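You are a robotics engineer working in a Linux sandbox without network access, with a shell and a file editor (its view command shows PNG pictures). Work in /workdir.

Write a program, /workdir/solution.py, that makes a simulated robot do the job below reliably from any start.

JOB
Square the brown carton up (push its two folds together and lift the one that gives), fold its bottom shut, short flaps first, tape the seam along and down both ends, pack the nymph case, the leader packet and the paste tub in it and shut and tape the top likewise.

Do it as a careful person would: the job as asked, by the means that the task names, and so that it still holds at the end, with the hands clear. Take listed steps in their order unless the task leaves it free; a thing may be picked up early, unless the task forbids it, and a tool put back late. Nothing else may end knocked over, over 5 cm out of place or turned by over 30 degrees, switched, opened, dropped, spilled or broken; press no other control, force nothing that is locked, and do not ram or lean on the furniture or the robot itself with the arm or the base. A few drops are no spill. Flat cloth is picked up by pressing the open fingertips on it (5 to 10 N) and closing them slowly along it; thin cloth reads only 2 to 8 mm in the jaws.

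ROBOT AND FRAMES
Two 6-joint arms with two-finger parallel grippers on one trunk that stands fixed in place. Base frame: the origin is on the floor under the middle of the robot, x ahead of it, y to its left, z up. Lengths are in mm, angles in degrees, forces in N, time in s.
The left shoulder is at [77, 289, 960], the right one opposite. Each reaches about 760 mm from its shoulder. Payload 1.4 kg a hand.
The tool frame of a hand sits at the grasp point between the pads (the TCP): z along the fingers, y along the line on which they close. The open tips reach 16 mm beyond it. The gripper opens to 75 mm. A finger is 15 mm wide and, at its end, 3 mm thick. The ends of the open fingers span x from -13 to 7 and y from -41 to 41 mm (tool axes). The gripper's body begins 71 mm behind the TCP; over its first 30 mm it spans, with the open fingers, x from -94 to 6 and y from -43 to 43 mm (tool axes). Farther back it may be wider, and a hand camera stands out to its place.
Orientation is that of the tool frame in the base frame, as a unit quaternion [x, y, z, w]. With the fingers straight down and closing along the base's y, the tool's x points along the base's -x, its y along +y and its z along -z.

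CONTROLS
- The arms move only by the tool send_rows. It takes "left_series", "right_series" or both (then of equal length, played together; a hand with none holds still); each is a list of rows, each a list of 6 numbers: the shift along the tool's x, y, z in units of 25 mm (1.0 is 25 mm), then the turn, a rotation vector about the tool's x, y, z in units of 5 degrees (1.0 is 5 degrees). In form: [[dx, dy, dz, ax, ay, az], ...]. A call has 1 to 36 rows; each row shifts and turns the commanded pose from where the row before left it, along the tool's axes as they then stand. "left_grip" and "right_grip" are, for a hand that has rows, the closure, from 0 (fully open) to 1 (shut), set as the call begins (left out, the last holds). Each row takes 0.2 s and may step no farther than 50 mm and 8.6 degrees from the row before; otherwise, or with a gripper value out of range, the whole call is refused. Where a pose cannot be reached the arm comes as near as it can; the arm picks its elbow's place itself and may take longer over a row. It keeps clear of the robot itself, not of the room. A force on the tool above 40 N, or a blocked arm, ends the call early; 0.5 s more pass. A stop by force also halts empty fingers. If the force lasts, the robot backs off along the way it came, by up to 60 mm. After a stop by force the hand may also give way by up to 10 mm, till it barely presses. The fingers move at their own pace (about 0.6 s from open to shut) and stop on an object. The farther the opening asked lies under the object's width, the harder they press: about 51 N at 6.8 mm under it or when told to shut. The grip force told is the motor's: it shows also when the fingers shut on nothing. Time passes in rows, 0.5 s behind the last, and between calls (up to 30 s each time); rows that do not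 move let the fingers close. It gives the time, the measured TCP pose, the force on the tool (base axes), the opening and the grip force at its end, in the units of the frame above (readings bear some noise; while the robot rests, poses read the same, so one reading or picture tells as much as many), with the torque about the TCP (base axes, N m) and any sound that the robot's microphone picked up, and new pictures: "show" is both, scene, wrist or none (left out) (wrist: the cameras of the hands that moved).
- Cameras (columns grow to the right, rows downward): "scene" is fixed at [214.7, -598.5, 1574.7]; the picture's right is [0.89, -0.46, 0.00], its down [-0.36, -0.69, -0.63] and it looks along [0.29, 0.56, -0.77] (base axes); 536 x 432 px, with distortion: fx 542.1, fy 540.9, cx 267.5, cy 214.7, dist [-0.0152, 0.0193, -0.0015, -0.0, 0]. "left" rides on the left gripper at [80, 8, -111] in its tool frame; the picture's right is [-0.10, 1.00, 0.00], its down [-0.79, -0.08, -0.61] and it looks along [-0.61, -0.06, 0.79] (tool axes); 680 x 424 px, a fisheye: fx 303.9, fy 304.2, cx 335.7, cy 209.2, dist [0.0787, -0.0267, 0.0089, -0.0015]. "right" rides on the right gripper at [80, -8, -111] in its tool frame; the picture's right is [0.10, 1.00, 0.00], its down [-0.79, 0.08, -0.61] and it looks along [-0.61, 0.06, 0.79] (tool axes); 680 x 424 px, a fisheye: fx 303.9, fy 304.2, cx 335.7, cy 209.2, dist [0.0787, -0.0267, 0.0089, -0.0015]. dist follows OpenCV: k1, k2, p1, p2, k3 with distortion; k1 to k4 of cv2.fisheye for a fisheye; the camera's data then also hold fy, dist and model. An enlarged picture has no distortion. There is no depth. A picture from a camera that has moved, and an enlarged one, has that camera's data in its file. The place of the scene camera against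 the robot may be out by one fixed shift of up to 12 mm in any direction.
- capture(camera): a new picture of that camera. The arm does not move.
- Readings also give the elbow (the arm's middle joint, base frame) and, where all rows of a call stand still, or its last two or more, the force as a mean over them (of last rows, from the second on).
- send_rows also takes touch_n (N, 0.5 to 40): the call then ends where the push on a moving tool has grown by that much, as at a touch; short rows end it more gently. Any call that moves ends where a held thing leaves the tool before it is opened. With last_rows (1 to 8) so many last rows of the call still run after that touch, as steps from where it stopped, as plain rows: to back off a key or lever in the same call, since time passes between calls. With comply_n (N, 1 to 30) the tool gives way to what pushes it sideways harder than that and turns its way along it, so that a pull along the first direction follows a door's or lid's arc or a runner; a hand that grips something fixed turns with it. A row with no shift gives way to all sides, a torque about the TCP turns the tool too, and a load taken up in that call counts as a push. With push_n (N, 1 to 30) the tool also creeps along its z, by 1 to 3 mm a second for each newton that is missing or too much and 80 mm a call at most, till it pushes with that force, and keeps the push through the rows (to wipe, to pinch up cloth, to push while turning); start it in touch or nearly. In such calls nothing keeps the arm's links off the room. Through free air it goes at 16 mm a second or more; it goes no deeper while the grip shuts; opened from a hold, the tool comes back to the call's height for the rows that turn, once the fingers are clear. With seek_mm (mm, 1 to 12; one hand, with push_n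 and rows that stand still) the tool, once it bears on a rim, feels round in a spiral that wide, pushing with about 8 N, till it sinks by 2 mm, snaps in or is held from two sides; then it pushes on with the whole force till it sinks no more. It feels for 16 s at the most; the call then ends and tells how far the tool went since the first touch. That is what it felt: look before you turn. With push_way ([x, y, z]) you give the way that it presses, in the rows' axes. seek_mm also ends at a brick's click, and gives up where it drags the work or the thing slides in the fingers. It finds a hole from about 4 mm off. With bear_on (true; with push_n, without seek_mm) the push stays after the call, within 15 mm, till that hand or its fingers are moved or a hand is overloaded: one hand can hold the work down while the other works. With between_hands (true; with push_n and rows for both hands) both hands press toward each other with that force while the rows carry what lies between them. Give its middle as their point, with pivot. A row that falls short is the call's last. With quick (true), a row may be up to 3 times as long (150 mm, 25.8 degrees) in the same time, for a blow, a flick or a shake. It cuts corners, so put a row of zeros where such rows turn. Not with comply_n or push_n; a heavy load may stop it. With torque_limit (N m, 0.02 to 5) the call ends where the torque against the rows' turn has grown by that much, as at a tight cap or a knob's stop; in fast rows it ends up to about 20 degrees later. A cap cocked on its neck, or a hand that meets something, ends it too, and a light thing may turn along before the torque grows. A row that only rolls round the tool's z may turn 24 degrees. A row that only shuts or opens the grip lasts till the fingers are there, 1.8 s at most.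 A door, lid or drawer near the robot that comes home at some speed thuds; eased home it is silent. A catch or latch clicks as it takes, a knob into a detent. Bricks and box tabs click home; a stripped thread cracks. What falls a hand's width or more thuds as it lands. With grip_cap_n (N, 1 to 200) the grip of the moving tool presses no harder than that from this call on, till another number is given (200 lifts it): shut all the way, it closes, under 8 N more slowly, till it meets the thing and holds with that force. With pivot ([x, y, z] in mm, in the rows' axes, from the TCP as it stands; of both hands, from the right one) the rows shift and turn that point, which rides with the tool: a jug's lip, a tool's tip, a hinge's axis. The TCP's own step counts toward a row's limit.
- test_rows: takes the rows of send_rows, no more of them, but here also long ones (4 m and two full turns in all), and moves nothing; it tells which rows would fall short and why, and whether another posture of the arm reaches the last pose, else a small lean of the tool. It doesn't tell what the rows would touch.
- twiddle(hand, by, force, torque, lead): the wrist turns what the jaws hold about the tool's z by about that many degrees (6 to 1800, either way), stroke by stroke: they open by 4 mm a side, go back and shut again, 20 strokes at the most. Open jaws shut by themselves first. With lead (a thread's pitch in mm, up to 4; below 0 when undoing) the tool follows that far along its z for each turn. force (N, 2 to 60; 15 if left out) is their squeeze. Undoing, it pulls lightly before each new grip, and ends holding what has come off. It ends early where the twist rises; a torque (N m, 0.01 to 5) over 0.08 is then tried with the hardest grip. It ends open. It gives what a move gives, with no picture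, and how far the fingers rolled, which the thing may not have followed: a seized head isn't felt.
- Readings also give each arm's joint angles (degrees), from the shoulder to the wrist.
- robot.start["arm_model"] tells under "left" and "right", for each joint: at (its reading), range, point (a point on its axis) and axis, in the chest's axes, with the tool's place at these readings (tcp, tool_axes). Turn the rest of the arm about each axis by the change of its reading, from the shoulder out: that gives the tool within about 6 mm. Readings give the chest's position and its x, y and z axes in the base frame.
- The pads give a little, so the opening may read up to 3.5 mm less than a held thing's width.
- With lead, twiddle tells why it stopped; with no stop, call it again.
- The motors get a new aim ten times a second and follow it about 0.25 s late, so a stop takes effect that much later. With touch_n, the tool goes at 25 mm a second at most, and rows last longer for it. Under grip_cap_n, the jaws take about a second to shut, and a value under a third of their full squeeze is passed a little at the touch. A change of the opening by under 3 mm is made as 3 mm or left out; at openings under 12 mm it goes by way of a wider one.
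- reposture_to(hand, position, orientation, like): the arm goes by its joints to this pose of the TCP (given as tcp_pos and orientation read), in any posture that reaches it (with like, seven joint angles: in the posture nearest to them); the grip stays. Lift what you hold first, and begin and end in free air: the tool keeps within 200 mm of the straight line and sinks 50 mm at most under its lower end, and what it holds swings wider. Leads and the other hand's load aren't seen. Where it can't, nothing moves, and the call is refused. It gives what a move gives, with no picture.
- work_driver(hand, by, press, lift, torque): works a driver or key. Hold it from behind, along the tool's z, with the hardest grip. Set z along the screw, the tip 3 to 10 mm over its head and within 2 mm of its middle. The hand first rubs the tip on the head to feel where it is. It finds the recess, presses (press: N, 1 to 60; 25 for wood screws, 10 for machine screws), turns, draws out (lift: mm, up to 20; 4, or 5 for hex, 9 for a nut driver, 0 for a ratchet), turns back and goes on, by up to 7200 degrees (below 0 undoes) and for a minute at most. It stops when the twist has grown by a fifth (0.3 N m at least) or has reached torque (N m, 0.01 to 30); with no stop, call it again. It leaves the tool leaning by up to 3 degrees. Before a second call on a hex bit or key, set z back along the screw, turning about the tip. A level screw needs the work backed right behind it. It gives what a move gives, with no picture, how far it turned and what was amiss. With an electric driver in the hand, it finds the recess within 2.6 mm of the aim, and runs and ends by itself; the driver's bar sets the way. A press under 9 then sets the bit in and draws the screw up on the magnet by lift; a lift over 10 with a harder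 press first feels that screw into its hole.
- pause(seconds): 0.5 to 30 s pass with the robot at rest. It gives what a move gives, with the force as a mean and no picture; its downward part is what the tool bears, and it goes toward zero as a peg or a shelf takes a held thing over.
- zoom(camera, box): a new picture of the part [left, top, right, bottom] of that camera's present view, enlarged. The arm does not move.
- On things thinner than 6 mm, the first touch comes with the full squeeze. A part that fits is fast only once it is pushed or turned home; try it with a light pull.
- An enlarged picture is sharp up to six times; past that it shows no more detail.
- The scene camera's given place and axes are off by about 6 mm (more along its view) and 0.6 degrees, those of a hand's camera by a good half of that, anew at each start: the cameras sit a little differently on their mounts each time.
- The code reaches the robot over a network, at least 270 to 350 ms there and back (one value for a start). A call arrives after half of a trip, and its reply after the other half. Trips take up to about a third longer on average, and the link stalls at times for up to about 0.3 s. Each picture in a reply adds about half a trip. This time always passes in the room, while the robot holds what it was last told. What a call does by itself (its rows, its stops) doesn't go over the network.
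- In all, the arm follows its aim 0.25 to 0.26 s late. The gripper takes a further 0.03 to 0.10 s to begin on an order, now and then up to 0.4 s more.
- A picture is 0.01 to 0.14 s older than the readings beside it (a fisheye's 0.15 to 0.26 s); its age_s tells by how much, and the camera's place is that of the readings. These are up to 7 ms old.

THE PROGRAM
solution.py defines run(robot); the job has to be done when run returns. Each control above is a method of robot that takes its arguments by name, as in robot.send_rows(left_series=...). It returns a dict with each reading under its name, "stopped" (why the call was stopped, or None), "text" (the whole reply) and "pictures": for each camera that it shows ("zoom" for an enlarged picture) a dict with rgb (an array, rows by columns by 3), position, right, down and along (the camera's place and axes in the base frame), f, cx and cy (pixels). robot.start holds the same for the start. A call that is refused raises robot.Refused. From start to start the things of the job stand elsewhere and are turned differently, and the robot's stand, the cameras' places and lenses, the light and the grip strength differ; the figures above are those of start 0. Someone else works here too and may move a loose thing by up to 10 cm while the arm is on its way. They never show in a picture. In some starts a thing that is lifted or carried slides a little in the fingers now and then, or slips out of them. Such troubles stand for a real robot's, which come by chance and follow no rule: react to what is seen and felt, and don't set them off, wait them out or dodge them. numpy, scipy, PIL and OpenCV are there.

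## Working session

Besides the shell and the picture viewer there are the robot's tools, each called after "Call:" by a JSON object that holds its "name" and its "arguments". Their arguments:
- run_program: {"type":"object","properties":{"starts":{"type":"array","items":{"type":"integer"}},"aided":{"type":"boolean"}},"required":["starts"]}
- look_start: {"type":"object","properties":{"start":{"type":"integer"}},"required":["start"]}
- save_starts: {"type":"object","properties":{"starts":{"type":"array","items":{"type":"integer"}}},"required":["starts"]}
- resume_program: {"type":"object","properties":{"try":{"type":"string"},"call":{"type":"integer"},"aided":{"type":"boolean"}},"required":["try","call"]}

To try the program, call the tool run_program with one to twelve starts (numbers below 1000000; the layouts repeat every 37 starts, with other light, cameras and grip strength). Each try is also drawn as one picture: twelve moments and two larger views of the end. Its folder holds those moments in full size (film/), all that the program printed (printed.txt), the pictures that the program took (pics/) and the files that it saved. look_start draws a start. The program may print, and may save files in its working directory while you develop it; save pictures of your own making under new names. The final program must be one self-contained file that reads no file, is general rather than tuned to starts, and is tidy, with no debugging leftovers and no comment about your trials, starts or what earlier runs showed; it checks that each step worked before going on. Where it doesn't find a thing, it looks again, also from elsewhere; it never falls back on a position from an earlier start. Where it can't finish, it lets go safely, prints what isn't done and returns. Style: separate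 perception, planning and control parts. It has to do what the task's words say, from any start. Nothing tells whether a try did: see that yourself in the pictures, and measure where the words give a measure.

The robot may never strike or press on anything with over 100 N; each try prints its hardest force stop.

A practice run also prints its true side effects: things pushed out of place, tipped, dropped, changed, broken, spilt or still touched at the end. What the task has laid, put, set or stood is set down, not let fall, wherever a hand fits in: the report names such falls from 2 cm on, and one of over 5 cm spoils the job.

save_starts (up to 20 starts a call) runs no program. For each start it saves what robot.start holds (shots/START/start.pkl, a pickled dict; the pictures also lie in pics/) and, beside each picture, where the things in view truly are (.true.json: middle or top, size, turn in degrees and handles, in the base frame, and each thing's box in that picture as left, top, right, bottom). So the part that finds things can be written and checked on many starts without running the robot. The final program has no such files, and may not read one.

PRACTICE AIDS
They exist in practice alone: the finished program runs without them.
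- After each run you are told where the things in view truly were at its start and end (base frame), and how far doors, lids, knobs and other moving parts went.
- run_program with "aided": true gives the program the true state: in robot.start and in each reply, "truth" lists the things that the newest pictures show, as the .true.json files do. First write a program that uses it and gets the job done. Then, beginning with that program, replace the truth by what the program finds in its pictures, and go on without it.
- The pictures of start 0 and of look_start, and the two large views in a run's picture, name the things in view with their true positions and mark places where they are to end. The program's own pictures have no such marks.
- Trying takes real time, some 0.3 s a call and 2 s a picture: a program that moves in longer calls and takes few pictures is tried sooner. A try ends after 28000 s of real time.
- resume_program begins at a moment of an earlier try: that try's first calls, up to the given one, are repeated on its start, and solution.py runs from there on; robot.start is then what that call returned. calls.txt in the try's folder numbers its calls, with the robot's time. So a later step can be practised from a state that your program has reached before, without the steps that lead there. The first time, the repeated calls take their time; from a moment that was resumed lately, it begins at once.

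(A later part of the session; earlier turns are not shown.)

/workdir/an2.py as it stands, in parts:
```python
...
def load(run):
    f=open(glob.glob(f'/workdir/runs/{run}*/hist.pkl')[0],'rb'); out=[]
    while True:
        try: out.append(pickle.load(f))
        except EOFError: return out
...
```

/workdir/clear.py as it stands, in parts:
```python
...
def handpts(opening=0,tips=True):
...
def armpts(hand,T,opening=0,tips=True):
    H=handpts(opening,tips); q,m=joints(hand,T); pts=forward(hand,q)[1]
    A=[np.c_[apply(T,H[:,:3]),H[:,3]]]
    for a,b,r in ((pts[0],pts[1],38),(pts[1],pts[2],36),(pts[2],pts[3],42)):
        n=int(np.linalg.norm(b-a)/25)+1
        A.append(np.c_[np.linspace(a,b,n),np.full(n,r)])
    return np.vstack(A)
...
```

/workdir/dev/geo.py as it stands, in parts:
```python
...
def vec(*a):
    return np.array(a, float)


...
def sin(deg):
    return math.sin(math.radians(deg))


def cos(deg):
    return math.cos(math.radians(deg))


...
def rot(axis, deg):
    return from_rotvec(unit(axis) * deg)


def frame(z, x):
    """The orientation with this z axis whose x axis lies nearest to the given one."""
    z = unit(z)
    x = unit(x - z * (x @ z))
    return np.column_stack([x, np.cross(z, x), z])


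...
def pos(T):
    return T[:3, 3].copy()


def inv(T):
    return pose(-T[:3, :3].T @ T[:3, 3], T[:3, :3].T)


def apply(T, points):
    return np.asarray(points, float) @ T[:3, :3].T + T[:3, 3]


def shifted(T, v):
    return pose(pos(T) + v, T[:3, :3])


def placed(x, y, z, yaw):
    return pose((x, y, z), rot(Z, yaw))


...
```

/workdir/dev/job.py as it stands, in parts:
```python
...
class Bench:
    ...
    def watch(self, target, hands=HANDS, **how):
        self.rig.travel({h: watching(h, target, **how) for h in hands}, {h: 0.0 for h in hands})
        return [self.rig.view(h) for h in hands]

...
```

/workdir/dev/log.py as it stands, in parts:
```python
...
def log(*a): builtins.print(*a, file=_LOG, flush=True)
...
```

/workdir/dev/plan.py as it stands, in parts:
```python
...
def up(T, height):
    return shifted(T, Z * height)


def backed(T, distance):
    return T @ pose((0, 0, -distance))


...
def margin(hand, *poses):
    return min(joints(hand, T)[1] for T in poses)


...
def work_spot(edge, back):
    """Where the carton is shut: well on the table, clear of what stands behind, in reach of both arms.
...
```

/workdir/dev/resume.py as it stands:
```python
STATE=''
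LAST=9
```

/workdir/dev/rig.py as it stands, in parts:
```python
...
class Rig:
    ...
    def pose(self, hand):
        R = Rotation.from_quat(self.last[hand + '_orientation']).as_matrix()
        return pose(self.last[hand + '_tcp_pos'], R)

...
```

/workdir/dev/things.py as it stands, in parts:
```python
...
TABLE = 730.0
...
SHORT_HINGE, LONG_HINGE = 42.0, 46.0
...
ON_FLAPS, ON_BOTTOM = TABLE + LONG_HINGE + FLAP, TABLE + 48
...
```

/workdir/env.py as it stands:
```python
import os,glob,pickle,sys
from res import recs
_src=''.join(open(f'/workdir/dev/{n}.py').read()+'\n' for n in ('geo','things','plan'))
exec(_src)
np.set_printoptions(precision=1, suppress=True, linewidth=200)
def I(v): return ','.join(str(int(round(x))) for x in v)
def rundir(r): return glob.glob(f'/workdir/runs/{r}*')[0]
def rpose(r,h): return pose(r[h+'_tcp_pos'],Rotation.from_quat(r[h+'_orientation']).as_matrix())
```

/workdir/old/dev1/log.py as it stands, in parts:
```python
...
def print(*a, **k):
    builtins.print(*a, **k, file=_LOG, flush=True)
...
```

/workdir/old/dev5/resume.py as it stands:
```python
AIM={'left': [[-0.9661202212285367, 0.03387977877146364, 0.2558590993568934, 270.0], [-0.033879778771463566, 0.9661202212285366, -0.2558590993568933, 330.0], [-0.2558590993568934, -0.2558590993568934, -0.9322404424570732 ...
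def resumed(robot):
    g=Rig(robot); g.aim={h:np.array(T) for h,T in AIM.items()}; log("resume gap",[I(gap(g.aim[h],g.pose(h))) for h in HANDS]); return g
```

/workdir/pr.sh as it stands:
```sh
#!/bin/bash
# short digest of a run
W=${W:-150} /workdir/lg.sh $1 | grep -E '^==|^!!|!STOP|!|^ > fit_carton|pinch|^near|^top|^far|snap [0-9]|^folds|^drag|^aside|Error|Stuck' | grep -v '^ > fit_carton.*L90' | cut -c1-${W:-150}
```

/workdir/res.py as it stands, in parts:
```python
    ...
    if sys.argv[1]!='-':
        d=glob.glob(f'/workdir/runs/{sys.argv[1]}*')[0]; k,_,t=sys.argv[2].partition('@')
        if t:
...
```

```bash
cd /workdir; cat > lg.sh <<'E'
#!/bin/bash
d=$(ls -dt /workdir/runs/* | head -1); [ -n "$1" ] && d=$(ls -d /workdir/runs/$1* | head -1)
sed 's/STOP stopped in row/STOP row/; s/the force on the tool changed by as much as was asked.*/touch/; s/the force on the tool passed its limit//; s/\[ */[/g; s/  */ /g' $d/log.txt | cut -c1-${W:-220}
E
sed -i "s#def rundir(r): return glob.glob(f'/workdir/runs/{r}\*')\[0\]#def rundir(r): return sorted(glob.glob(f'/workdir/runs/{r}*'))[0]#" env.py; sed -i "s#d=glob.glob(f'/workdir/runs/{sys.argv\[1\]}\*')\[0\]#d=sorted(glob.glob(f'/workdir/runs/{sys.argv[1]}*'))[0]#" res.py
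s=3; W=170 ./pr.sh 075_start$s | grep -v '^drag\|^aside'; W=150 ./lg.sh 075_start$s | sed -n '/== 2/,$p' | grep '^#' | head -14;  W=150 ./lg.sh 071 | sed -n '/== 2/,$p' | grep '^#' | head -12; for s in 3 34 17; do ls runs/075_start$s/pics/*.png | tail -12 | xargs -n1 basename | tr '\n' ' '; echo; done
```

```text
== 0 make room for the carton
#70 watch r 232,-496,933 d6,-1,-3 r-1,1,0 F-1,2,-1 w75 m-2 !right hand orow 8 (row 8: joint 6 at its end (1 is at the shoulder); short by 12.0 mm and 2.0 degrees) 
== 1 square the carton up
#136 fetch_flat l 334,344,764 d0,0,0 r0,0,0 F-3,-1,16 w1 m23 r 358,152,758 d2,-1,7 r0,-1,0 F-1,-1,2 w0 m62 !STOP row 5 (left hand): at 57 N (the readings are from after t
#155 fetch_flat l 369,191,764 d7,-1,3 r0,-2,0 F0,-1,5 w0 m33 r 373,-6,753 d4,2,0 r1,-1,0 F0,-1,-1 w0 m62 !STOP row 5 (left hand): at 48 N (the readings are from after the
folds 335 337
folds 335 340
folds 333 332
folds 333 297
 > fit_carton 412,-78,804 yaw93 sh-2 S0,0 L1,0
== 2 stand it bottom up
#321 stand_up r 301,-143,944 d2,5,-6 r0,1,-1 F0,0,1 w68 m-1 !right hand oow 16 (row 16: joint 3 at its end (1 is at the shoulder); short by 6.0 mm and 2.0 degrees) 
#322 stand_up r 302,-143,946 d4,5,-3 r0,0,-1 F-1,0,1 w68 m-1 !right hand orow 1 (row 1: joint 3 at its end (1 is at the shoulder); short by 29.0 mm and 1.0 degrees) 
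#324 stand_up r 303,-142,942 d3,4,-4 r0,1,0 F0,0,1 w68 m-2 !right hand orow 1 (row 1: joint 3 at its end (1 is at the shoulder); short by 16.0 mm and 0.0 degrees) 
#325 stand_up r 305,-140,941 d5,5,-4 r0,1,0 F0,0,1 w0 m-2 !right hand o row 1 (row 1: joint 3 at its end (1 is at the shoulder); short by 3.0 mm and 0.0 degrees) 
pinch 0.0
#328 stand_up r 311,-131,940 d5,6,-2 r-1,1,0 F1,0,2 w0 m-3 !right hand orow 2 (row 2: joint 3 at its end (1 is at the shoulder); short by 10.0 mm and 2.0 degrees) 
 ! tilt 102
 > fit_carton None
#347 watch l 317,146,1052 d10,0,-6 r0,-2,-1 F-1,3,-4 w75 m8 r 310,-1,1057 d4,10,-2 r0,0,1 F-3,-4,0 w75 m9 !left hand ou arm can: row 8 (row 8: the arm would meet the othe
 ! tilt 102
 > fit_carton None
 ! tilt 102
 > fit_carton None
!! ne 1390, in run
 raise Stuck(f'the {what} is not to be seen')
<run_path>.Stuck: the carton is not to be seen
#321 stand_up r 301,-143,944 d2,5,-6 r0,1,-1 F0,0,1 w68 m-1 !right hand oow 16 (row 16: joint 3 at its end (1 is at the shoulder); short by 6.0 mm and
#322 stand_up r 302,-143,946 d4,5,-3 r0,0,-1 F-1,0,1 w68 m-1 !right hand orow 1 (row 1: joint 3 at its end (1 is at the shoulder); short by 29.0 mm an
#324 stand_up r 303,-142,942 d3,4,-4 r0,1,0 F0,0,1 w68 m-2 !right hand orow 1 (row 1: joint 3 at its end (1 is at the shoulder); short by 16.0 mm and 
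#325 stand_up r 305,-140,941 d5,5,-4 r0,1,0 F0,0,1 w0 m-2 !right hand o row 1 (row 1: joint 3 at its end (1 is at the shoulder); short by 3.0 mm and 0
#328 stand_up r 311,-131,940 d5,6,-2 r-1,1,0 F1,0,2 w0 m-3 !right hand orow 2 (row 2: joint 3 at its end (1 is at the shoulder); short by 10.0 mm and 
#334 stand_up r 395,-4,953 d10,5,-2 r-1,-1,1 F-2,-1,0 w0 m64 
#335 stand_up r 389,-6,944 d4,3,-4 r-1,0,0 F1,0,1 w0 m63 
#336 stand_up r 386,-10,943 d1,0,-5 r0,0,0 F2,2,1 w0 m61 
#338 stand_up r 386,-11,930 d0,-1,0 r0,0,0 F0,0,0 w0 m58 
#339 let_go r 386,-10,929 d1,-1,-1 r0,0,0 F-2,-1,1 w38 m58 
#341 let_go r 363,-42,1020 d7,7,1 r1,-1,-1 F0,1,-2 w38 m59 
#343 watch l 282,205,1067 d8,-1,-4 r-1,-1,-1 F0,0,-1 w75 m11 r 280,-60,1075 d7,12,4 r2,-1,0 F-1,-2,-2 w75 m19 
#347 watch l 317,146,1052 d10,0,-6 r0,-2,-1 F-1,3,-4 w75 m8 r 310,-1,1057 d4,10,-2 r0,0,1 F-3,-4,0 w75 m9 !left hand ou arm can: row 8 (row 8: the arm
#352 overview l 332,486,1030 d4,-2,-5 r0,0,1 F1,1,1 w75 m8 r 333,-479,1051 d5,9,16 r-1,0,-2 F3,-1,1 w75 m5 
#209 stand_up r 284,25,929 d-2,2,-16 r-2,2,1 F0,-1,1 w60 m21 
#210 stand_up r 294,26,871 d1,-3,-12 r-2,1,-1 F-1,0,1 w60 m3 
#212 stand_up r 294,31,885 d1,2,2 r1,-1,0 F0,1,-1 w60 m2 
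#213 stand_up r 336,73,882 d-1,5,10 r3,-1,0 F0,-1,0 w60 m8 
#214 stand_up r 338,70,871 d1,2,0 r0,0,0 F0,2,-3 w60 m12 
#216 stand_up r 343,70,892 d4,2,10 r0,-3,0 F1,0,0 w3 m14 
#220 stand_up r 340,78,929 d1,0,-3 r-1,0,0 F0,0,-3 w2 m28 
#225 stand_up r 411,-20,954 d3,0,-1 r-2,-1,0 F-2,-1,-2 w2 m68 
#226 stand_up r 408,-22,945 d-1,-2,-3 r-3,0,0 F0,0,0 w2 m67 
#227 stand_up r 408,-21,943 d-1,-1,-5 r-1,0,0 F2,2,-2 w2 m65 
#228 stand_up r 409,-20,930 d0,0,0 r0,0,0 F0,0,1 w2 m63 
#230 let_go r 409,-19,930 d0,1,0 r0,0,1 F-1,0,0 w38 m63 
174_scene.png 176_scene.png 180_left.png 181_right.png 198_left.png 199_right.png 201_left.png 202_right.png 204_left.png 205_right.png 207_left.png 208_right.png 
176_scene.png 178_scene.png 182_left.png 183_right.png 203_left.png 204_right.png 206_left.png 207_right.png 209_left.png 210_right.png 212_left.png 214_right.png 
179_scene.png 181_scene.png 185_left.png 186_right.png 205_left.png 206_right.png 208_left.png 209_right.png 211_left.png 212_right.png 214_left.png 215_right.png 
```

```bash
cd /workdir; W=160 ./lg.sh 075_start3 | sed -n '/== 1/,/== 2/p' | grep -v watch | head -90
```

```text
== 1 square the carton up
 > find_flat 385,256,730 yaw11
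#131 fetch_flat l 335,343,824 d-4,-1,-1 r0,0,-1 F1,0,1 w0 m28 r 361,157,821 d1,2,-4 r0,-1,1 F1,1,1 w0 m61 
#133 fetch_flat l 337,343,773 d-1,0,0 r0,0,-1 F-1,0,1 w0 m23 r 361,155,770 d1,0,-3 r0,-1,1 F-1,-1,1 w0 m65 
#134 fetch_flat r 362,157,771 d2,2,-2 r1,-1,0 F-3,-4,1 w0 m65 
#136 fetch_flat l 334,344,764 d0,0,0 r0,0,0 F-3,-1,16 w1 m23 r 358,152,758 d2,-1,7 r0,-1,0 F-1,-1,2 w0 m62 !STOP row 5 (left hand): at 57 N (the readings are fr
#141 fetch_flat l 366,170,763 d2,7,-1 r2,0,0 F-2,3,6 w0 m40 r 348,-28,756 d0,-3,5 r0,-1,-1 F2,2,-2 w0 m54 
#142 fetch_flat l 365,160,764 d3,4,-1 r1,0,0 F-1,2,2 w0 m40 r 350,-25,757 d0,-3,6 r0,-1,-1 F-1,0,0 w0 m55 
#145 fetch_flat l 368,168,842 d3,0,-3 r-1,0,1 F0,0,-1 w0 m41 r 353,-22,850 d4,2,5 r1,-2,0 F1,-1,-1 w0 m57 
 > find_flat 409,97,730 yaw5
#151 fetch_flat l 362,192,821 d-6,1,-4 r0,2,-2 F0,2,1 w0 m38 r 374,-6,830 d-4,-4,5 r0,0,1 F-1,-1,1 w0 m65 
#152 fetch_flat l 360,192,770 d-8,1,-3 r0,2,-1 F0,-1,1 w0 m34 r 375,-5,780 d-2,-3,7 r0,0,0 F1,0,1 w0 m62 
#153 fetch_flat l 370,188,772 d2,-2,-1 r0,-1,0 F-1,0,1 w0 m33 r 379,-1,772 d2,1,0 r0,-1,0 F-2,-2,2 w0 m62 
#155 fetch_flat l 369,191,764 d7,-1,3 r0,-2,0 F0,-1,5 w0 m33 r 373,-6,753 d4,2,0 r1,-1,0 F0,-1,-1 w0 m62 !STOP row 5 (left hand): at 48 N (the readings are from
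#157 fetch_flat l 357,166,766 d5,-1,4 r0,-2,0 F0,0,-1 w0 m33 r 353,-25,753 d4,3,0 r1,-1,0 F2,3,-2 w0 m54 
#159 fetch_flat l 368,164,849 d9,-3,4 r0,-3,1 F1,0,-2 w0 m40 r 362,-22,846 d9,4,1 r1,-2,0 F0,0,0 w0 m58 
 > find_flat 399,78,730 yaw4
#167 meet_folds l 388,273,836 d3,0,3 r1,-2,0 F-3,-1,1 w0 m42 r 415,-117,834 d3,0,0 r0,-1,0 F-2,-1,1 w0 m49 
#168 meet_folds l 385,273,768 d0,0,7 r1,-1,0 F0,-1,1 w0 m53 r 415,-116,764 d3,0,2 r0,0,0 F0,0,0 w0 m53 
#169 meet_folds l 387,273,760 d2,0,-1 r0,-1,0 F-2,-1,1 w0 m52 r 415,-116,760 d2,0,-1 r0,-1,0 F1,1,1 w0 m53 
#171 meet_folds l 386,271,742 d1,-2,-1 r-1,0,0 F0,0,0 w0 m52 touch 
#172 meet_folds l 390,272,753 d4,-1,-4 r0,-1,0 F0,0,-2 w0 m52 
#174 meet_folds r 413,-116,742 d0,1,-1 r1,0,0 F1,0,0 w0 m53 touch 
#175 meet_folds r 416,-117,755 d4,0,-2 r1,-1,-1 F2,1,-2 w0 m53 
#177 meet_folds l 388,268,744 d3,-1,-2 r0,-1,0 F0,0,0 w0 m52 r 412,-113,752 d0,-1,1 r1,-1,0 F-1,1,1 w0 m53 
#178 meet_folds l 389,263,743 d3,-2,-2 r0,-1,0 F-1,0,1 w0 m52 r 412,-109,748 d0,0,1 r1,-1,0 F-2,-1,2 w0 m53 
#179 meet_folds l 388,260,742 d1,-1,-4 r-1,-1,0 F1,1,-1 w0 m52 r 412,-105,748 d0,0,0 r1,-1,0 F0,-1,0 w0 m53 
#181 meet_folds l 388,257,742 d1,8,-5 r2,-1,-1 F2,10,6 w0 m52 r 411,-102,743 d0,-9,-5 r-2,-1,0 F-1,-8,4 w0 m53 
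#185 open_folds l 389,253,743 d4,38,-31 r14,-3,-3 F-4,20,4 w0 m39 r 416,-98,766 d6,-39,-35 r-13,-4,0 F2,-19,-2 w0 m41 
#187 open_folds l 390,255,743 d4,25,-19 r8,-2,-1 F0,16,5 w0 m45 r 417,-96,788 d6,-31,-28 r-10,-4,-1 F3,-15,1 w0 m44 
folds 335 337
#190 open_folds l 390,259,742 d3,13,-9 r4,-1,-1 F-1,11,5 w0 m50 r 410,-89,813 d2,-39,-23 r-10,-2,1 F1,-19,2 w0 m53 
#192 open_folds r 404,-78,830 d-1,-59,-29 r-16,-2,1 F1,-27,6 w0 m51 
folds 335 340
#196 open_folds l 390,262,742 d3,13,-8 r4,-1,0 F1,12,10 w0 m51 r 412,-97,750 d0,-5,-4 r-1,0,-1 F-3,-3,1 w0 m51 
#197 open_folds l 389,270,754 d4,-1,-8 r0,0,1 F0,1,-2 w0 m51 r 417,-113,761 d5,0,-6 r0,-1,-1 F2,1,-2 w0 m51 
#199 open_folds l 397,278,926 d12,-4,-7 r-1,-2,0 F0,0,0 w0 m21 r 420,-120,928 d7,5,-6 r1,-2,-1 F1,0,-1 w0 m29 
 > find_flat 405,67,730 yaw4
#208 meet_folds l 396,263,827 d5,1,-6 r0,-2,-1 F-2,-1,0 w0 m43 r 422,-130,830 d3,-2,-3 r0,-2,0 F-4,0,0 w0 m47 
#210 meet_folds l 390,261,760 d-1,-1,-1 r0,0,0 F0,0,1 w0 m52 r 417,-129,761 d-2,-2,0 r0,0,0 F0,0,1 w0 m53 
#211 meet_folds r 421,-128,759 d3,0,-2 r0,-1,0 F-2,0,1 w0 m52 
#213 meet_folds l 392,261,742 d0,-1,-3 r-1,0,0 F3,2,0 w0 m52 touch 
#214 meet_folds l 394,261,752 d3,-1,-6 r0,-1,0 F1,0,-1 w0 m52 
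#216 meet_folds r 421,-126,742 d3,1,-2 r0,-1,0 F-1,0,0 w0 m52 touch 
#217 meet_folds r 423,-126,754 d4,2,-4 r1,-1,0 F2,0,-2 w0 m52 
#218 meet_folds l 393,258,742 d2,0,-4 r0,-1,0 F0,1,1 w0 m52 r 420,-123,752 d2,1,-1 r0,-1,0 F-3,-1,1 w0 m52 
#220 meet_folds l 394,255,742 d2,1,-6 r0,-1,0 F2,3,2 w0 m52 r 420,-120,751 d2,0,0 r0,-1,0 F-1,0,2 w0 m53 
#221 meet_folds l 393,251,742 d1,1,-7 r0,-1,0 F2,2,-1 w0 m52 r 420,-115,750 d2,0,-1 r0,-1,0 F-3,0,1 w0 m53 
#222 meet_folds l 393,246,742 d0,8,-8 r1,-1,-1 F2,9,4 w0 m52 r 419,-112,747 d3,-9,-4 r-2,-1,0 F-3,-7,5 w0 m53 
#227 open_folds l 397,243,743 d5,38,-35 r14,-4,-3 F-3,19,1 w0 m40 r 421,-107,770 d6,-38,-35 r-13,-4,0 F1,-20,1 w0 m40 
#229 open_folds l 397,244,744 d5,25,-22 r8,-3,-2 F2,16,4 w0 m45 r 421,-101,797 d5,-24,-22 r-8,-3,0 F3,-15,2 w0 m43 
folds 333 332
#231 open_folds l 397,249,742 d4,13,-12 r4,-2,-1 F-3,9,4 w0 m50 r 419,-82,827 d5,-21,-12 r-5,-2,1 F2,-15,8 w0 m51 
#234 open_folds r 417,-38,865 d5,-8,3 r-1,-1,0 F2,-14,20 w0 m48 
folds 333 297
#236 open_folds r 401,76,859 d-2,-16,-4 r-3,0,1 F-1,-18,13 w0 m48 
 snap max w 135 135 b -0/0/1/0 t 2/0/0/-0 398,246,811 394,44,790
#270 open_folds r 418,-22,877 d5,30,30 r10,2,-2 F1,3,20 w0 m50 
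 snap rest w 93 93 b -0/0/1/0 t 1/0/0/-0 401,195,803 399,-8,804
#274 open_folds r 404,91,859 d1,-1,-3 r0,0,1 F-2,-4,2 w0 m48 
 snap max w 132 132 b -0/0/1/0 t 1/0/0/-0 399,220,793 393,18,789
#307 open_folds r 414,-43,849 d1,9,2 r2,1,-1 F1,0,3 w0 m50 
 snap rest w 134 134 b -0/0/1/0 t 1/1/0/-0 402,81,782 409,-121,785
#309 open_folds l 394,257,756 d3,-1,-10 r0,-1,0 F0,-1,-1 w0 m50 r 419,-66,857 d4,8,-2 r1,-1,-1 F2,1,1 w0 m46 
#311 open_folds l 400,270,923 d9,-1,-11 r-1,-2,0 F1,-1,0 w0 m22 r 425,-133,926 d6,4,-7 r0,-1,-1 F-1,0,-2 w0 m26 
 > fit_carton 412,-78,804 yaw93 sh-2 S0,0 L1,0
== 2 stand it bottom up
```

```bash
cd /workdir; cat > a.py <<'E'
import json,glob
for s in range(37):
    T={}
    for f in glob.glob(f'shots/{s}/*.true.json')+glob.glob(f'shots/{s}/pics/*.true.json'):
        j=json.load(open(f))
        for t in (j if isinstance(j,list) else j.get('things',[])): T[t['name']]=t
    g=lambda n,k='centre': [round(x) for x in T[n][k][:2]]+[round(T[n]['yaw'])] if n in T else None
    print(s,'leaf',g('carton leaflet'),'tray',g('scrap tray'),'gun',g('red tape gun'),'c',g('brown carton'))
print(T.get('carton leaflet'))
E
python3 a.py
```

```text
0 leaf None tray [560, -455, -87] gun [554, 315, 0] c None
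1 leaf None tray [510, -355, -87] gun None c [502, 208, -94]
2 leaf None tray [460, -405, -87] gun None c [435, 130, -90]
3 leaf [631, 235, -92] tray [410, -255, -87] gun [422, 532, 2] c [372, 325, -79]
4 leaf [649, 110, -90] tray [410, -355, -87] gun None c [385, 180, -90]
5 leaf None tray [510, -355, -87] gun None c [465, 113, -76]
6 leaf None tray [510, -255, -87] gun None c [491, 254, -121]
7 leaf None tray [410, -305, -87] gun [376, 464, 4] c None
8 leaf None tray None gun None c None
9 leaf None tray [460, -355, -87] gun None c None
10 leaf [699, 110, -90] tray [460, -355, -87] gun [454, 415, 0] c None
11 leaf None tray [510, -255, -87] gun None c [390, 297, -80]
12 leaf [673, 98, -93] tray [460, -355, -87] gun [506, 401, 0] c [407, 189, -79]
13 leaf [681, 74, -88] tray None gun [557, 429, -3] c [416, 159, -113]
14 leaf None tray [460, -405, -87] gun [467, 383, -11] c [427, 113, -83]
15 leaf None tray [510, -305, -87] gun None c None
16 leaf None tray None gun None c [435, 180, -90]
17 leaf None tray [460, -405, -87] gun None c [389, 40, 87]
18 leaf [699, 10, -90] tray [460, -455, -87] gun [536, 331, 4] c [380, 105, -86]
19 leaf None tray [560, -405, -87] gun [554, 365, 0] c [535, 130, -90]
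20 leaf None tray [460, -355, -87] gun None c [435, 180, -90]
21 leaf None tray None gun None c [431, 277, -80]
22 leaf None tray None gun None c None
23 leaf None tray [410, -305, -87] gun None c [370, 237, -100]
24 leaf None tray [510, -305, -87] gun None c [485, 230, -90]
25 leaf None tray [460, -355, -87] gun None c None
26 leaf [690, 105, -90] tray [460, -355, -87] gun None c [416, 115, -83]
27 leaf None tray None gun [423, 398, -2] c None
28 leaf None tray [460, -305, -87] gun None c [406, 268, -98]
29 leaf [695, 71, -91] tray [460, -405, -87] gun None c [457, 123, -110]
30 leaf None tray [460, -305, -87] gun None c [408, 226, -102]
31 leaf None tray None gun None c [472, 224, -97]
32 leaf None tray [460, -305, -87] gun None c None
33 leaf None tray [560, -305, -87] gun None c [546, 252, -99]
34 leaf None tray None gun None c [517, 253, -88]
35 leaf None tray None gun None c [456, 203, -78]
36 leaf None tray None gun None c None
None
```

```bash
cd /workdir
cat dry.py; cat clear.py | head -50
```

```text
"""dry run with a perfect robot: IK margins, arm-arm clearance, leaflet, trunk"""
import sys,os,collections,traceback
sys.path.insert(0,'/workdir'); from layouts import layout
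import clear as CL
os.chdir('/tmp')
for f in 'geo things log stub plan rig job'.split(): exec(compile(open(f'/workdir/dev/{f}.py').read(),f+'.py','exec'))
def log(*a):
    if os.environ.get('V') and a[0] in('drag','aside'): print(*a)
def dump(*a): pass
def snap(*a): pass
Rig.seen=lambda g,h,r: SEEN.append({})
W={}
class Fake:
    def __init__(s):
        s.T={'left':pose((317,104,967),DOWN),'right':pose((238,-485,1010),DOWN)}; s.w={h:75 for h in HANDS}; s.t=0; s.start=s.reply(); s.rows=[]; s.n=0;s.p=0
    def reply(s,**k):
        r=dict(stopped=None,clock=s.t,text='',heard='rip snap',pictures={h:None for h in HANDS})
        for h in HANDS: r[h+'_tcp_pos']=pos(s.T[h]); r[h+'_orientation']=Rotation.from_matrix(s.T[h][:3,:3]).as_quat(); r[h+'_gripper_width']=s.w[h]
        r.update(k); return r
    def capture(s,camera): s.p+=1; return s.reply()
    def pause(s,seconds): s.t+=seconds; return s.reply()
    def send_rows(s,**a):
        s.n+=1; s.rows=[]; hs=[h for h in HANDS if h+'_series' in a]; n=len(a[hs[0]+'_series']); st=None
        if 'touch_n' in a: n=(n+1)//2; st='touch'
        for h in hs:
            if h+'_grip' in a: s.w[h]=75*(1-a[h+'_grip'])
            if a.get(h+'_grip')==1 and 'grip_cap_n' in a:
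                f=sys._getframe()
                while f and f.f_code.co_name not in('pick','take'): f=f.f_back
                s.w[h]=3.5 if f is None else 22 if f.f_code.co_name=='take' else SIZE[f.f_locals['name']][1]
        for i in range(n):
            for h in hs:
                r=vec(*a[h+'_series'][i]); s.T[h]=s.T[h]@pose(r[:3]*25,from_rotvec(r[3:]*5))
            s.rows.append(dict(s.T))
        s.t+=0.2*n+0.9; return s.reply(stopped=st)
def trace(g,hands):
    f=sys._getframe(1)
    while f.f_locals.get('self') is g: f=f.f_back
    while f.f_code.co_name in('to','watch','<lambda>','see','see_carton','see_gun','see_item','see_flat'): f=f.f_back
    key=f'{W["k"]}{f.f_code.co_name}:{f.f_lineno}'; rows=g.robot.rows
    def note(kind,v): W['res'][key,kind]=min(W['res'].get((key,kind),999),v)
    for T in rows[::-2]:
        A={h:CL.armpts(h,T[h],g.width(h)) for h in HANDS}
        note('arms',CL.pp(A['left'][::2],A['right'][::2])-32)
        for h in hands:
            note('ik-'+h[0],joints(h,T[h])[1]-1); P=A[h]
            if h=='left' and W['job'].gun.in_hand and W['k'] in(4,7): P=np.vstack([P,CL.tf(T[h]@inv(TAPING_GRASP),CL.gunpts())])
            m=(np.abs(P[:,1]-W['ly'])<175)&(P[:,2]-P[:,3]<1000)
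            if m.any(): note('leaf-'+h[0],((W['back']+(P[m,2]-730)*0.43-P[m,0])*0.92-P[m,3]).min()-10)
            for zt,xf,yw in ((850,165,330),(960,60,215)):
                q=np.c_[P[:,0]-xf,P[:,2]-zt,np.abs(P[:,1])-yw]; d=np.linalg.norm(np.maximum(q,0),axis=1)+np.minimum(q.max(1),0)-P[:,3]
                d[len(CL.handpts()):len(A[h])]=99
                i=d.argmin(); note('trunk-'+h[0],d[i]-30)
                if os.environ.get('T') and d[i]<30: print(key,h,'pt',i,len(CL.handpts()),P[i].round(),round(d[i]))
            if h=='left' and W['job'].gun.in_hand: note('gunarm',CL.pp(CL.tf(T[h]@inv(TAPING_GRASP),CL.gunpts()),A['right'])-15 if W['k'] in(4,7) else 99)
def find_flat(views): return W['job'].bench.flat if W['job'].bench.flat is not None else W['flat']
def find_gun(views,guess=None): return W['job'].bench.gun if W['job'].bench.gun is not None else W['gun']
def find_item(views,name,guess=None): return W['job'].bench.items.get(name,W['items'][name])
def fit_carton(views,guess,steady=False): return guess
def find_roller(view,carton,guess): return guess
_of=Job.open_folds
Job.open_folds=lambda s,F,h: _of(s,F,h) or True
def merged(views): return {'scrap tray':{'centre':W['tray']}}
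def record(*a): pass
TRAY={8:(560,-255),13:(510,-355),16:(460,-355),21:(510,-255),22:(510,-255),27:(410,-405),31:(560,-305),34:(560,-255),35:(510,-305),36:(560,-305)}
def one(s):
    L=layout(s); tray=L['scrap tray']['centre'][:2] if 'scrap tray' in L else vec(*L['spool nut']['centre'][:2])+(0,200) if 'spool nut' in L else TRAY[s]; d=vec(*tray)-(460,-355)
    c=L.get('brown carton',{'centre':vec(435,180)+d,'yaw':-90}); gun=L.get('red tape gun',{'centre':vec(454,415)+d,'yaw':0})
    W.update(tray=tray,back=585+d[0],ly=110+d[1],res={},flat=placed(*c['centre'][:2],TABLE,c['yaw']+90)@pose((0,-70,0)),gun=placed(*gun['centre'][:2],GUN_LEVEL,gun['yaw'])@pose(-GUN_MIDDLE),items={n:placed(*L[n]['centre'],L[n]['yaw']) for n in SIZE})
    job=W['job']=Job(Fake()); moved=''
    for k,(name,step) in enumerate(job.steps()[:int(os.environ.get('N',99))]):
        W['k']=k
        try: step()
        except Exception: print(s,'FAIL',name,traceback.format_exc()[-500:]); break
        if k==0: moved={n[:2]:I(pos(A)[:2]) for n,A in job.bench.items.items() if gap(A,W['items'][n])[0]>1}
    r=job.rig.robot
    print(s,'d',d,I(job.bench.spot),moved,' '.join(f'{k}/{kind}{v:.0f}' for (k,kind),v in W['res'].items() if v<0),flush=True)
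for s in sys.argv[1:]: one(int(s))
"""offline clearance model"""
import sys; sys.path.insert(0,'/workdir/dev')
from geo import *
np.set_printoptions(precision=1, suppress=True, linewidth=200)
def boxpts(lo,hi,d=12):
    ax=[np.linspace(a,b,max(2,int((b-a)/d)+1)) for a,b in zip(lo,hi)]
    G=np.stack(np.meshgrid(*ax,indexing='ij'),-1).reshape(-1,3)
    on=((G==lo)|(G==hi)).any(1); return G[on]
def handpts(opening=0,tips=True):
    P=[]
    for z,x0,th in [(16,-10,3),(6,-18,5),(-4,-27,8),(-14,-38,11),(-24,-50,14),(-34,-64,17),(-44,-78,19),(-52,-94,20),(-60,-94,22),(-70,-94,22)]:
        if not tips and z>-10: continue
        for x in np.linspace(x0,6,max(2,int((6-x0)/12)+1)):
            for s in (-1,1): P+= [(x,s*(opening/2+th),z,0),(x,s*opening/2,z,0)]
    P+=[(*p,0) for p in boxpts(vec(-94,-43,-101),vec(6,43,-71),15)]
    P+=[(-44,0,z,32) for z in (-115,-135,-155)]+[(-44,0,-170,42)]
    P+=[(x,0,-113,6) for x in range(-10,80,10)]+[(82,0,-113,16)]
    return np.array(P,float)
def armpts(hand,T,opening=0,tips=True):
    H=handpts(opening,tips); q,m=joints(hand,T); pts=forward(hand,q)[1]
    A=[np.c_[apply(T,H[:,:3]),H[:,3]]]
    for a,b,r in ((pts[0],pts[1],38),(pts[1],pts[2],36),(pts[2],pts[3],42)):
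        n=int(np.linalg.norm(b-a)/25)+1
        A.append(np.c_[np.linspace(a,b,n),np.full(n,r)])
    return np.vstack(A)
def boxdist(P,B,half):
    q=np.abs(apply(inv(B),P[:,:3]))-half
    return (np.linalg.norm(np.maximum(q,0),axis=1)+np.minimum(q.max(1),0)-P[:,3]).min()
def pp(A,B):
    return (np.linalg.norm(A[:,None,:3]-B[None,:,:3],axis=2)-A[:,None,3]-B[None,:,3]).min()
def panels(C,short=0,long=0,lower=True):
    """C: centre of the walls, x along seam, z toward the working end"""
    out={}
    for s in (-1,1):
        out['end%d'%s]=(C@pose((s*102,0,0)),vec(2,70,42))
        out['side%d'%s]=(C@pose((0,s*72,0)),vec(100,2,46))
        out['short%d'%s]=(C@pose((s*102,0,42),rot(Y,-s*short))@pose((0,0,35)),vec(2,68,35))
        out['long%d'%s]=(C@pose((0,s*72,46),rot(X,s*long))@pose((0,0,35)),vec(98,2,35))
    return out
def gunpts():
    P=[(u,33.5,w,11) for u in range(-285,-175,12) for w in (-8,4)]
    P+=[(-107.5+48*cos(a),60+48*sin(a),w,6) for a in range(0,360,15) for w in (-20,0,20)]
    P+=[(0,0,w,12) for w in (-17,0,17)]+[(u,20,-27,3) for u in range(-170,0,15)]
    return np.array(P,float)
def tf(T,P): return np.c_[apply(T,P[:,:3]),P[:,3]]
def aimR(az,lean,xaz):
    """fingers lean by `lean` from straight down toward azimuth az; camera side toward azimuth xaz"""
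    return rot(rot(Z,az)@-Y,lean)@rot(Z,xaz-180)@DOWN

def leanR(lx,ly,xaz): return from_rotvec(vec(ly,-lx,0))@rot(Z,xaz-180)@DOWN
```

```bash
cd /workdir; cat > a.py <<'E'
from env import *
import clear as CL
def G(bend,az,x0):
    hinge = pose((0, -68, LONG_HINGE))
    grasp = pose((x0, -68, 84), frame(vec(sin(az), 0, -cos(az)), vec(-cos(az), 0, -sin(az))))
    return hinge @ pose(R=rot(X, bend)) @ inv(hinge) @ grasp
def trunk(T):
    P=CL.armpts('right',T,68)[:len(CL.handpts())]; o=999
    for zt,xf,yw in ((850,165,330),(960,60,215)):
        q=np.c_[P[:,0]-xf,P[:,2]-zt,np.abs(P[:,1])-yw]; o=min(o,(np.linalg.norm(np.maximum(q,0),axis=1)+np.minimum(q.max(1),0)-P[:,3]).min())
    return o
for az,x0,tilt in ((45,-30,24),(45,-30,15),(45,0,24),(45,25,24),(45,25,32),(35,25,24),(55,25,24),(60,0,24),(30,25,24)):
    s=f'{az} {x0} {tilt}: '
    for x in (385,410,445):
        for y in (-70,-30,20,100):
            L=placed(x,y-35,TABLE,0)@pose((0,35,72),np.column_stack([Y,-Z,-X]))
            e=pose(pos(G(0,az,x0)),G(tilt,az,x0)[:3,:3])
            Ts=[L@backed(e,78),L@e,L@G(15,az,x0)]
            s+=f'{margin("right",*Ts):.0f}/{min(map(trunk,Ts)):.0f} '
        s+='| '
    for sp in (work_spot(225,520),work_spot(275,585),work_spot(375,685)):
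        C=placed(sp[0],sp[1],ON_FLAPS,sp[2]+14); s+=f'{margin("right",C@G(0,az,x0),up(C@backed(G(0,az,x0),70),40)):.0f} '
    print(s)
E
python3 a.py
```

```text
45 -30 24: -35/12 -19/10 -6/10 9/10 | -25/28 -14/28 -4/28 11/28 | -15/42 -8/42 0/42 13/42 | 56 56 56 
45 -30 15: -154/-1 -84/-1 -26/-1 -0/-1 | -128/6 -61/6 -23/6 -0/6 | -61/19 -36/19 -17/19 1/19 | 56 56 56 
45 0 24: -22/10 -11/10 0/10 14/10 | -17/28 -8/28 2/28 15/28 | -10/42 -3/42 5/42 17/42 | 56 56 55 
45 25 24: -14/10 -5/10 5/10 19/10 | -11/28 -3/28 6/28 19/28 | -5/42 1/42 9/42 21/42 | 56 56 54 
45 25 32: -14/12 -5/12 5/12 19/12 | -11/29 -3/29 6/29 19/29 | -5/44 1/44 9/44 21/44 | 56 56 54 
35 25 24: -3/-10 6/-10 15/-10 28/-10 | -1/15 7/15 15/15 28/15 | 2/40 9/40 17/40 29/40 | 37 36 32 
55 25 24: -35/11 -14/11 -3/11 11/11 | -18/28 -10/28 -1/28 12/28 | -11/43 -5/43 3/43 15/43 | 62 64 72 
60 0 24: -94/12 -36/12 -14/12 3/12 | -26/28 -18/28 -8/28 5/28 | -15/45 -10/45 -3/45 8/45 | 50 52 59 
30 25 24: 3/-17 12/-17 21/-17 34/-17 | 3/8 12/8 20/8 33/8 | 6/39 13/39 21/39 34/39 | 27 26 14 
```

```bash
cd /workdir; cat > a.py <<'E'
from env import *
import clear as CL
def G(bend,az,x0,z0=84):
    hinge = pose((0, -68, LONG_HINGE))
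    grasp = pose((x0, -68, z0), frame(vec(sin(az), 0, -cos(az)), vec(-cos(az), 0, -sin(az))))
    return hinge @ pose(R=rot(X, bend)) @ inv(hinge) @ grasp
def trunk(T,w):
    P=CL.armpts('right',T,w); P=np.vstack([P[:len(CL.handpts())],P[-3:]]); o=999
    for zt,xf,yw in ((850,165,330),(960,60,215)):
        q=np.c_[P[:,0]-xf,P[:,2]-zt,np.abs(P[:,1])-yw]; o=min(o,(np.linalg.norm(np.maximum(q,0),axis=1)+np.minimum(q.max(1),0)-P[:,3]).min())
    return o
for az,x0,tilt,bend,back in ((45,-20,24,15,(-30,0,38)),(45,-20,32,20,(-30,0,36)),(45,-20,38,22,(-30,0,32)),(45,-20,38,25,(-10,0,32)),(45,-10,42,25,(-10,0,30))):
    e=pose(pos(G(0,az,x0)),G(tilt,az,x0)[:3,:3]); b=shifted(e,back)
    lowtip=[apply(b,(x,s*34,16)) for x in (-10,6) for s in (-1,1)]
    print(az,x0,tilt,bend,'tips at back',[I(p) for p in lowtip],'entry',[I(apply(e,(x,s*34,16))) for x in (-10,6) for s in (-1,1)])
    s=''
    for x in (385,410,445):
        for y in (20,60,100):
            L=placed(x,y-35,TABLE,0)@pose((0,35,72),np.column_stack([Y,-Z,-X]))
            Ts=[L@b,L@e,L@G(bend,az,x0)]
            s+=f'{margin("right",*Ts):.0f} '
        s+=str([round(trunk(T,w)) for T,w in zip(Ts,(68,68,3))])+'| '
    print('   ',s)
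E
python3 a.py
```

```text
45 -20 24 15 tips at back ['-32,-97,104', '-32,-35,132', '-43,-93,94', '-43,-31,122'] entry ['-2,-97,66', '-2,-35,94', '-13,-93,56', '-13,-31,84']
    -4 4 11 [2, 18, 21]| -2 6 12 [13, 36, 29]| 2 8 14 [33, 58, 42]| 
45 -20 32 20 tips at back ['-32,-95,98', '-32,-37,134', '-43,-89,89', '-43,-31,125'] entry ['-2,-95,62', '-2,-37,98', '-13,-89,53', '-13,-31,89']
    6 14 20 [14, 33, 35]| 9 15 21 [27, 47, 44]| 12 17 23 [47, 76, 60]| 
45 -20 38 22 tips at back ['-32,-92,92', '-32,-39,134', '-43,-85,83', '-43,-32,125'] entry ['-2,-92,60', '-2,-39,102', '-13,-85,51', '-13,-32,93']
    9 17 24 [24, 44, 40]| 12 19 24 [39, 59, 50]| 16 21 26 [61, 85, 66]| 
45 -20 38 25 tips at back ['-12,-92,92', '-12,-39,134', '-23,-85,83', '-23,-32,125'] entry ['-2,-92,60', '-2,-39,102', '-13,-85,51', '-13,-32,93']
    13 21 29 [24, 44, 44]| 15 24 30 [39, 59, 59]| 20 27 31 [61, 85, 76]| 
45 -10 42 25 tips at back ['-2,-90,88', '-2,-40,134', '-13,-83,80', '-13,-32,125'] entry ['8,-90,58', '8,-40,104', '-3,-83,50', '-3,-32,95']
    17 25 30 [30, 50, 45]| 19 26 31 [47, 67, 59]| 23 28 32 [70, 91, 76]| 
```

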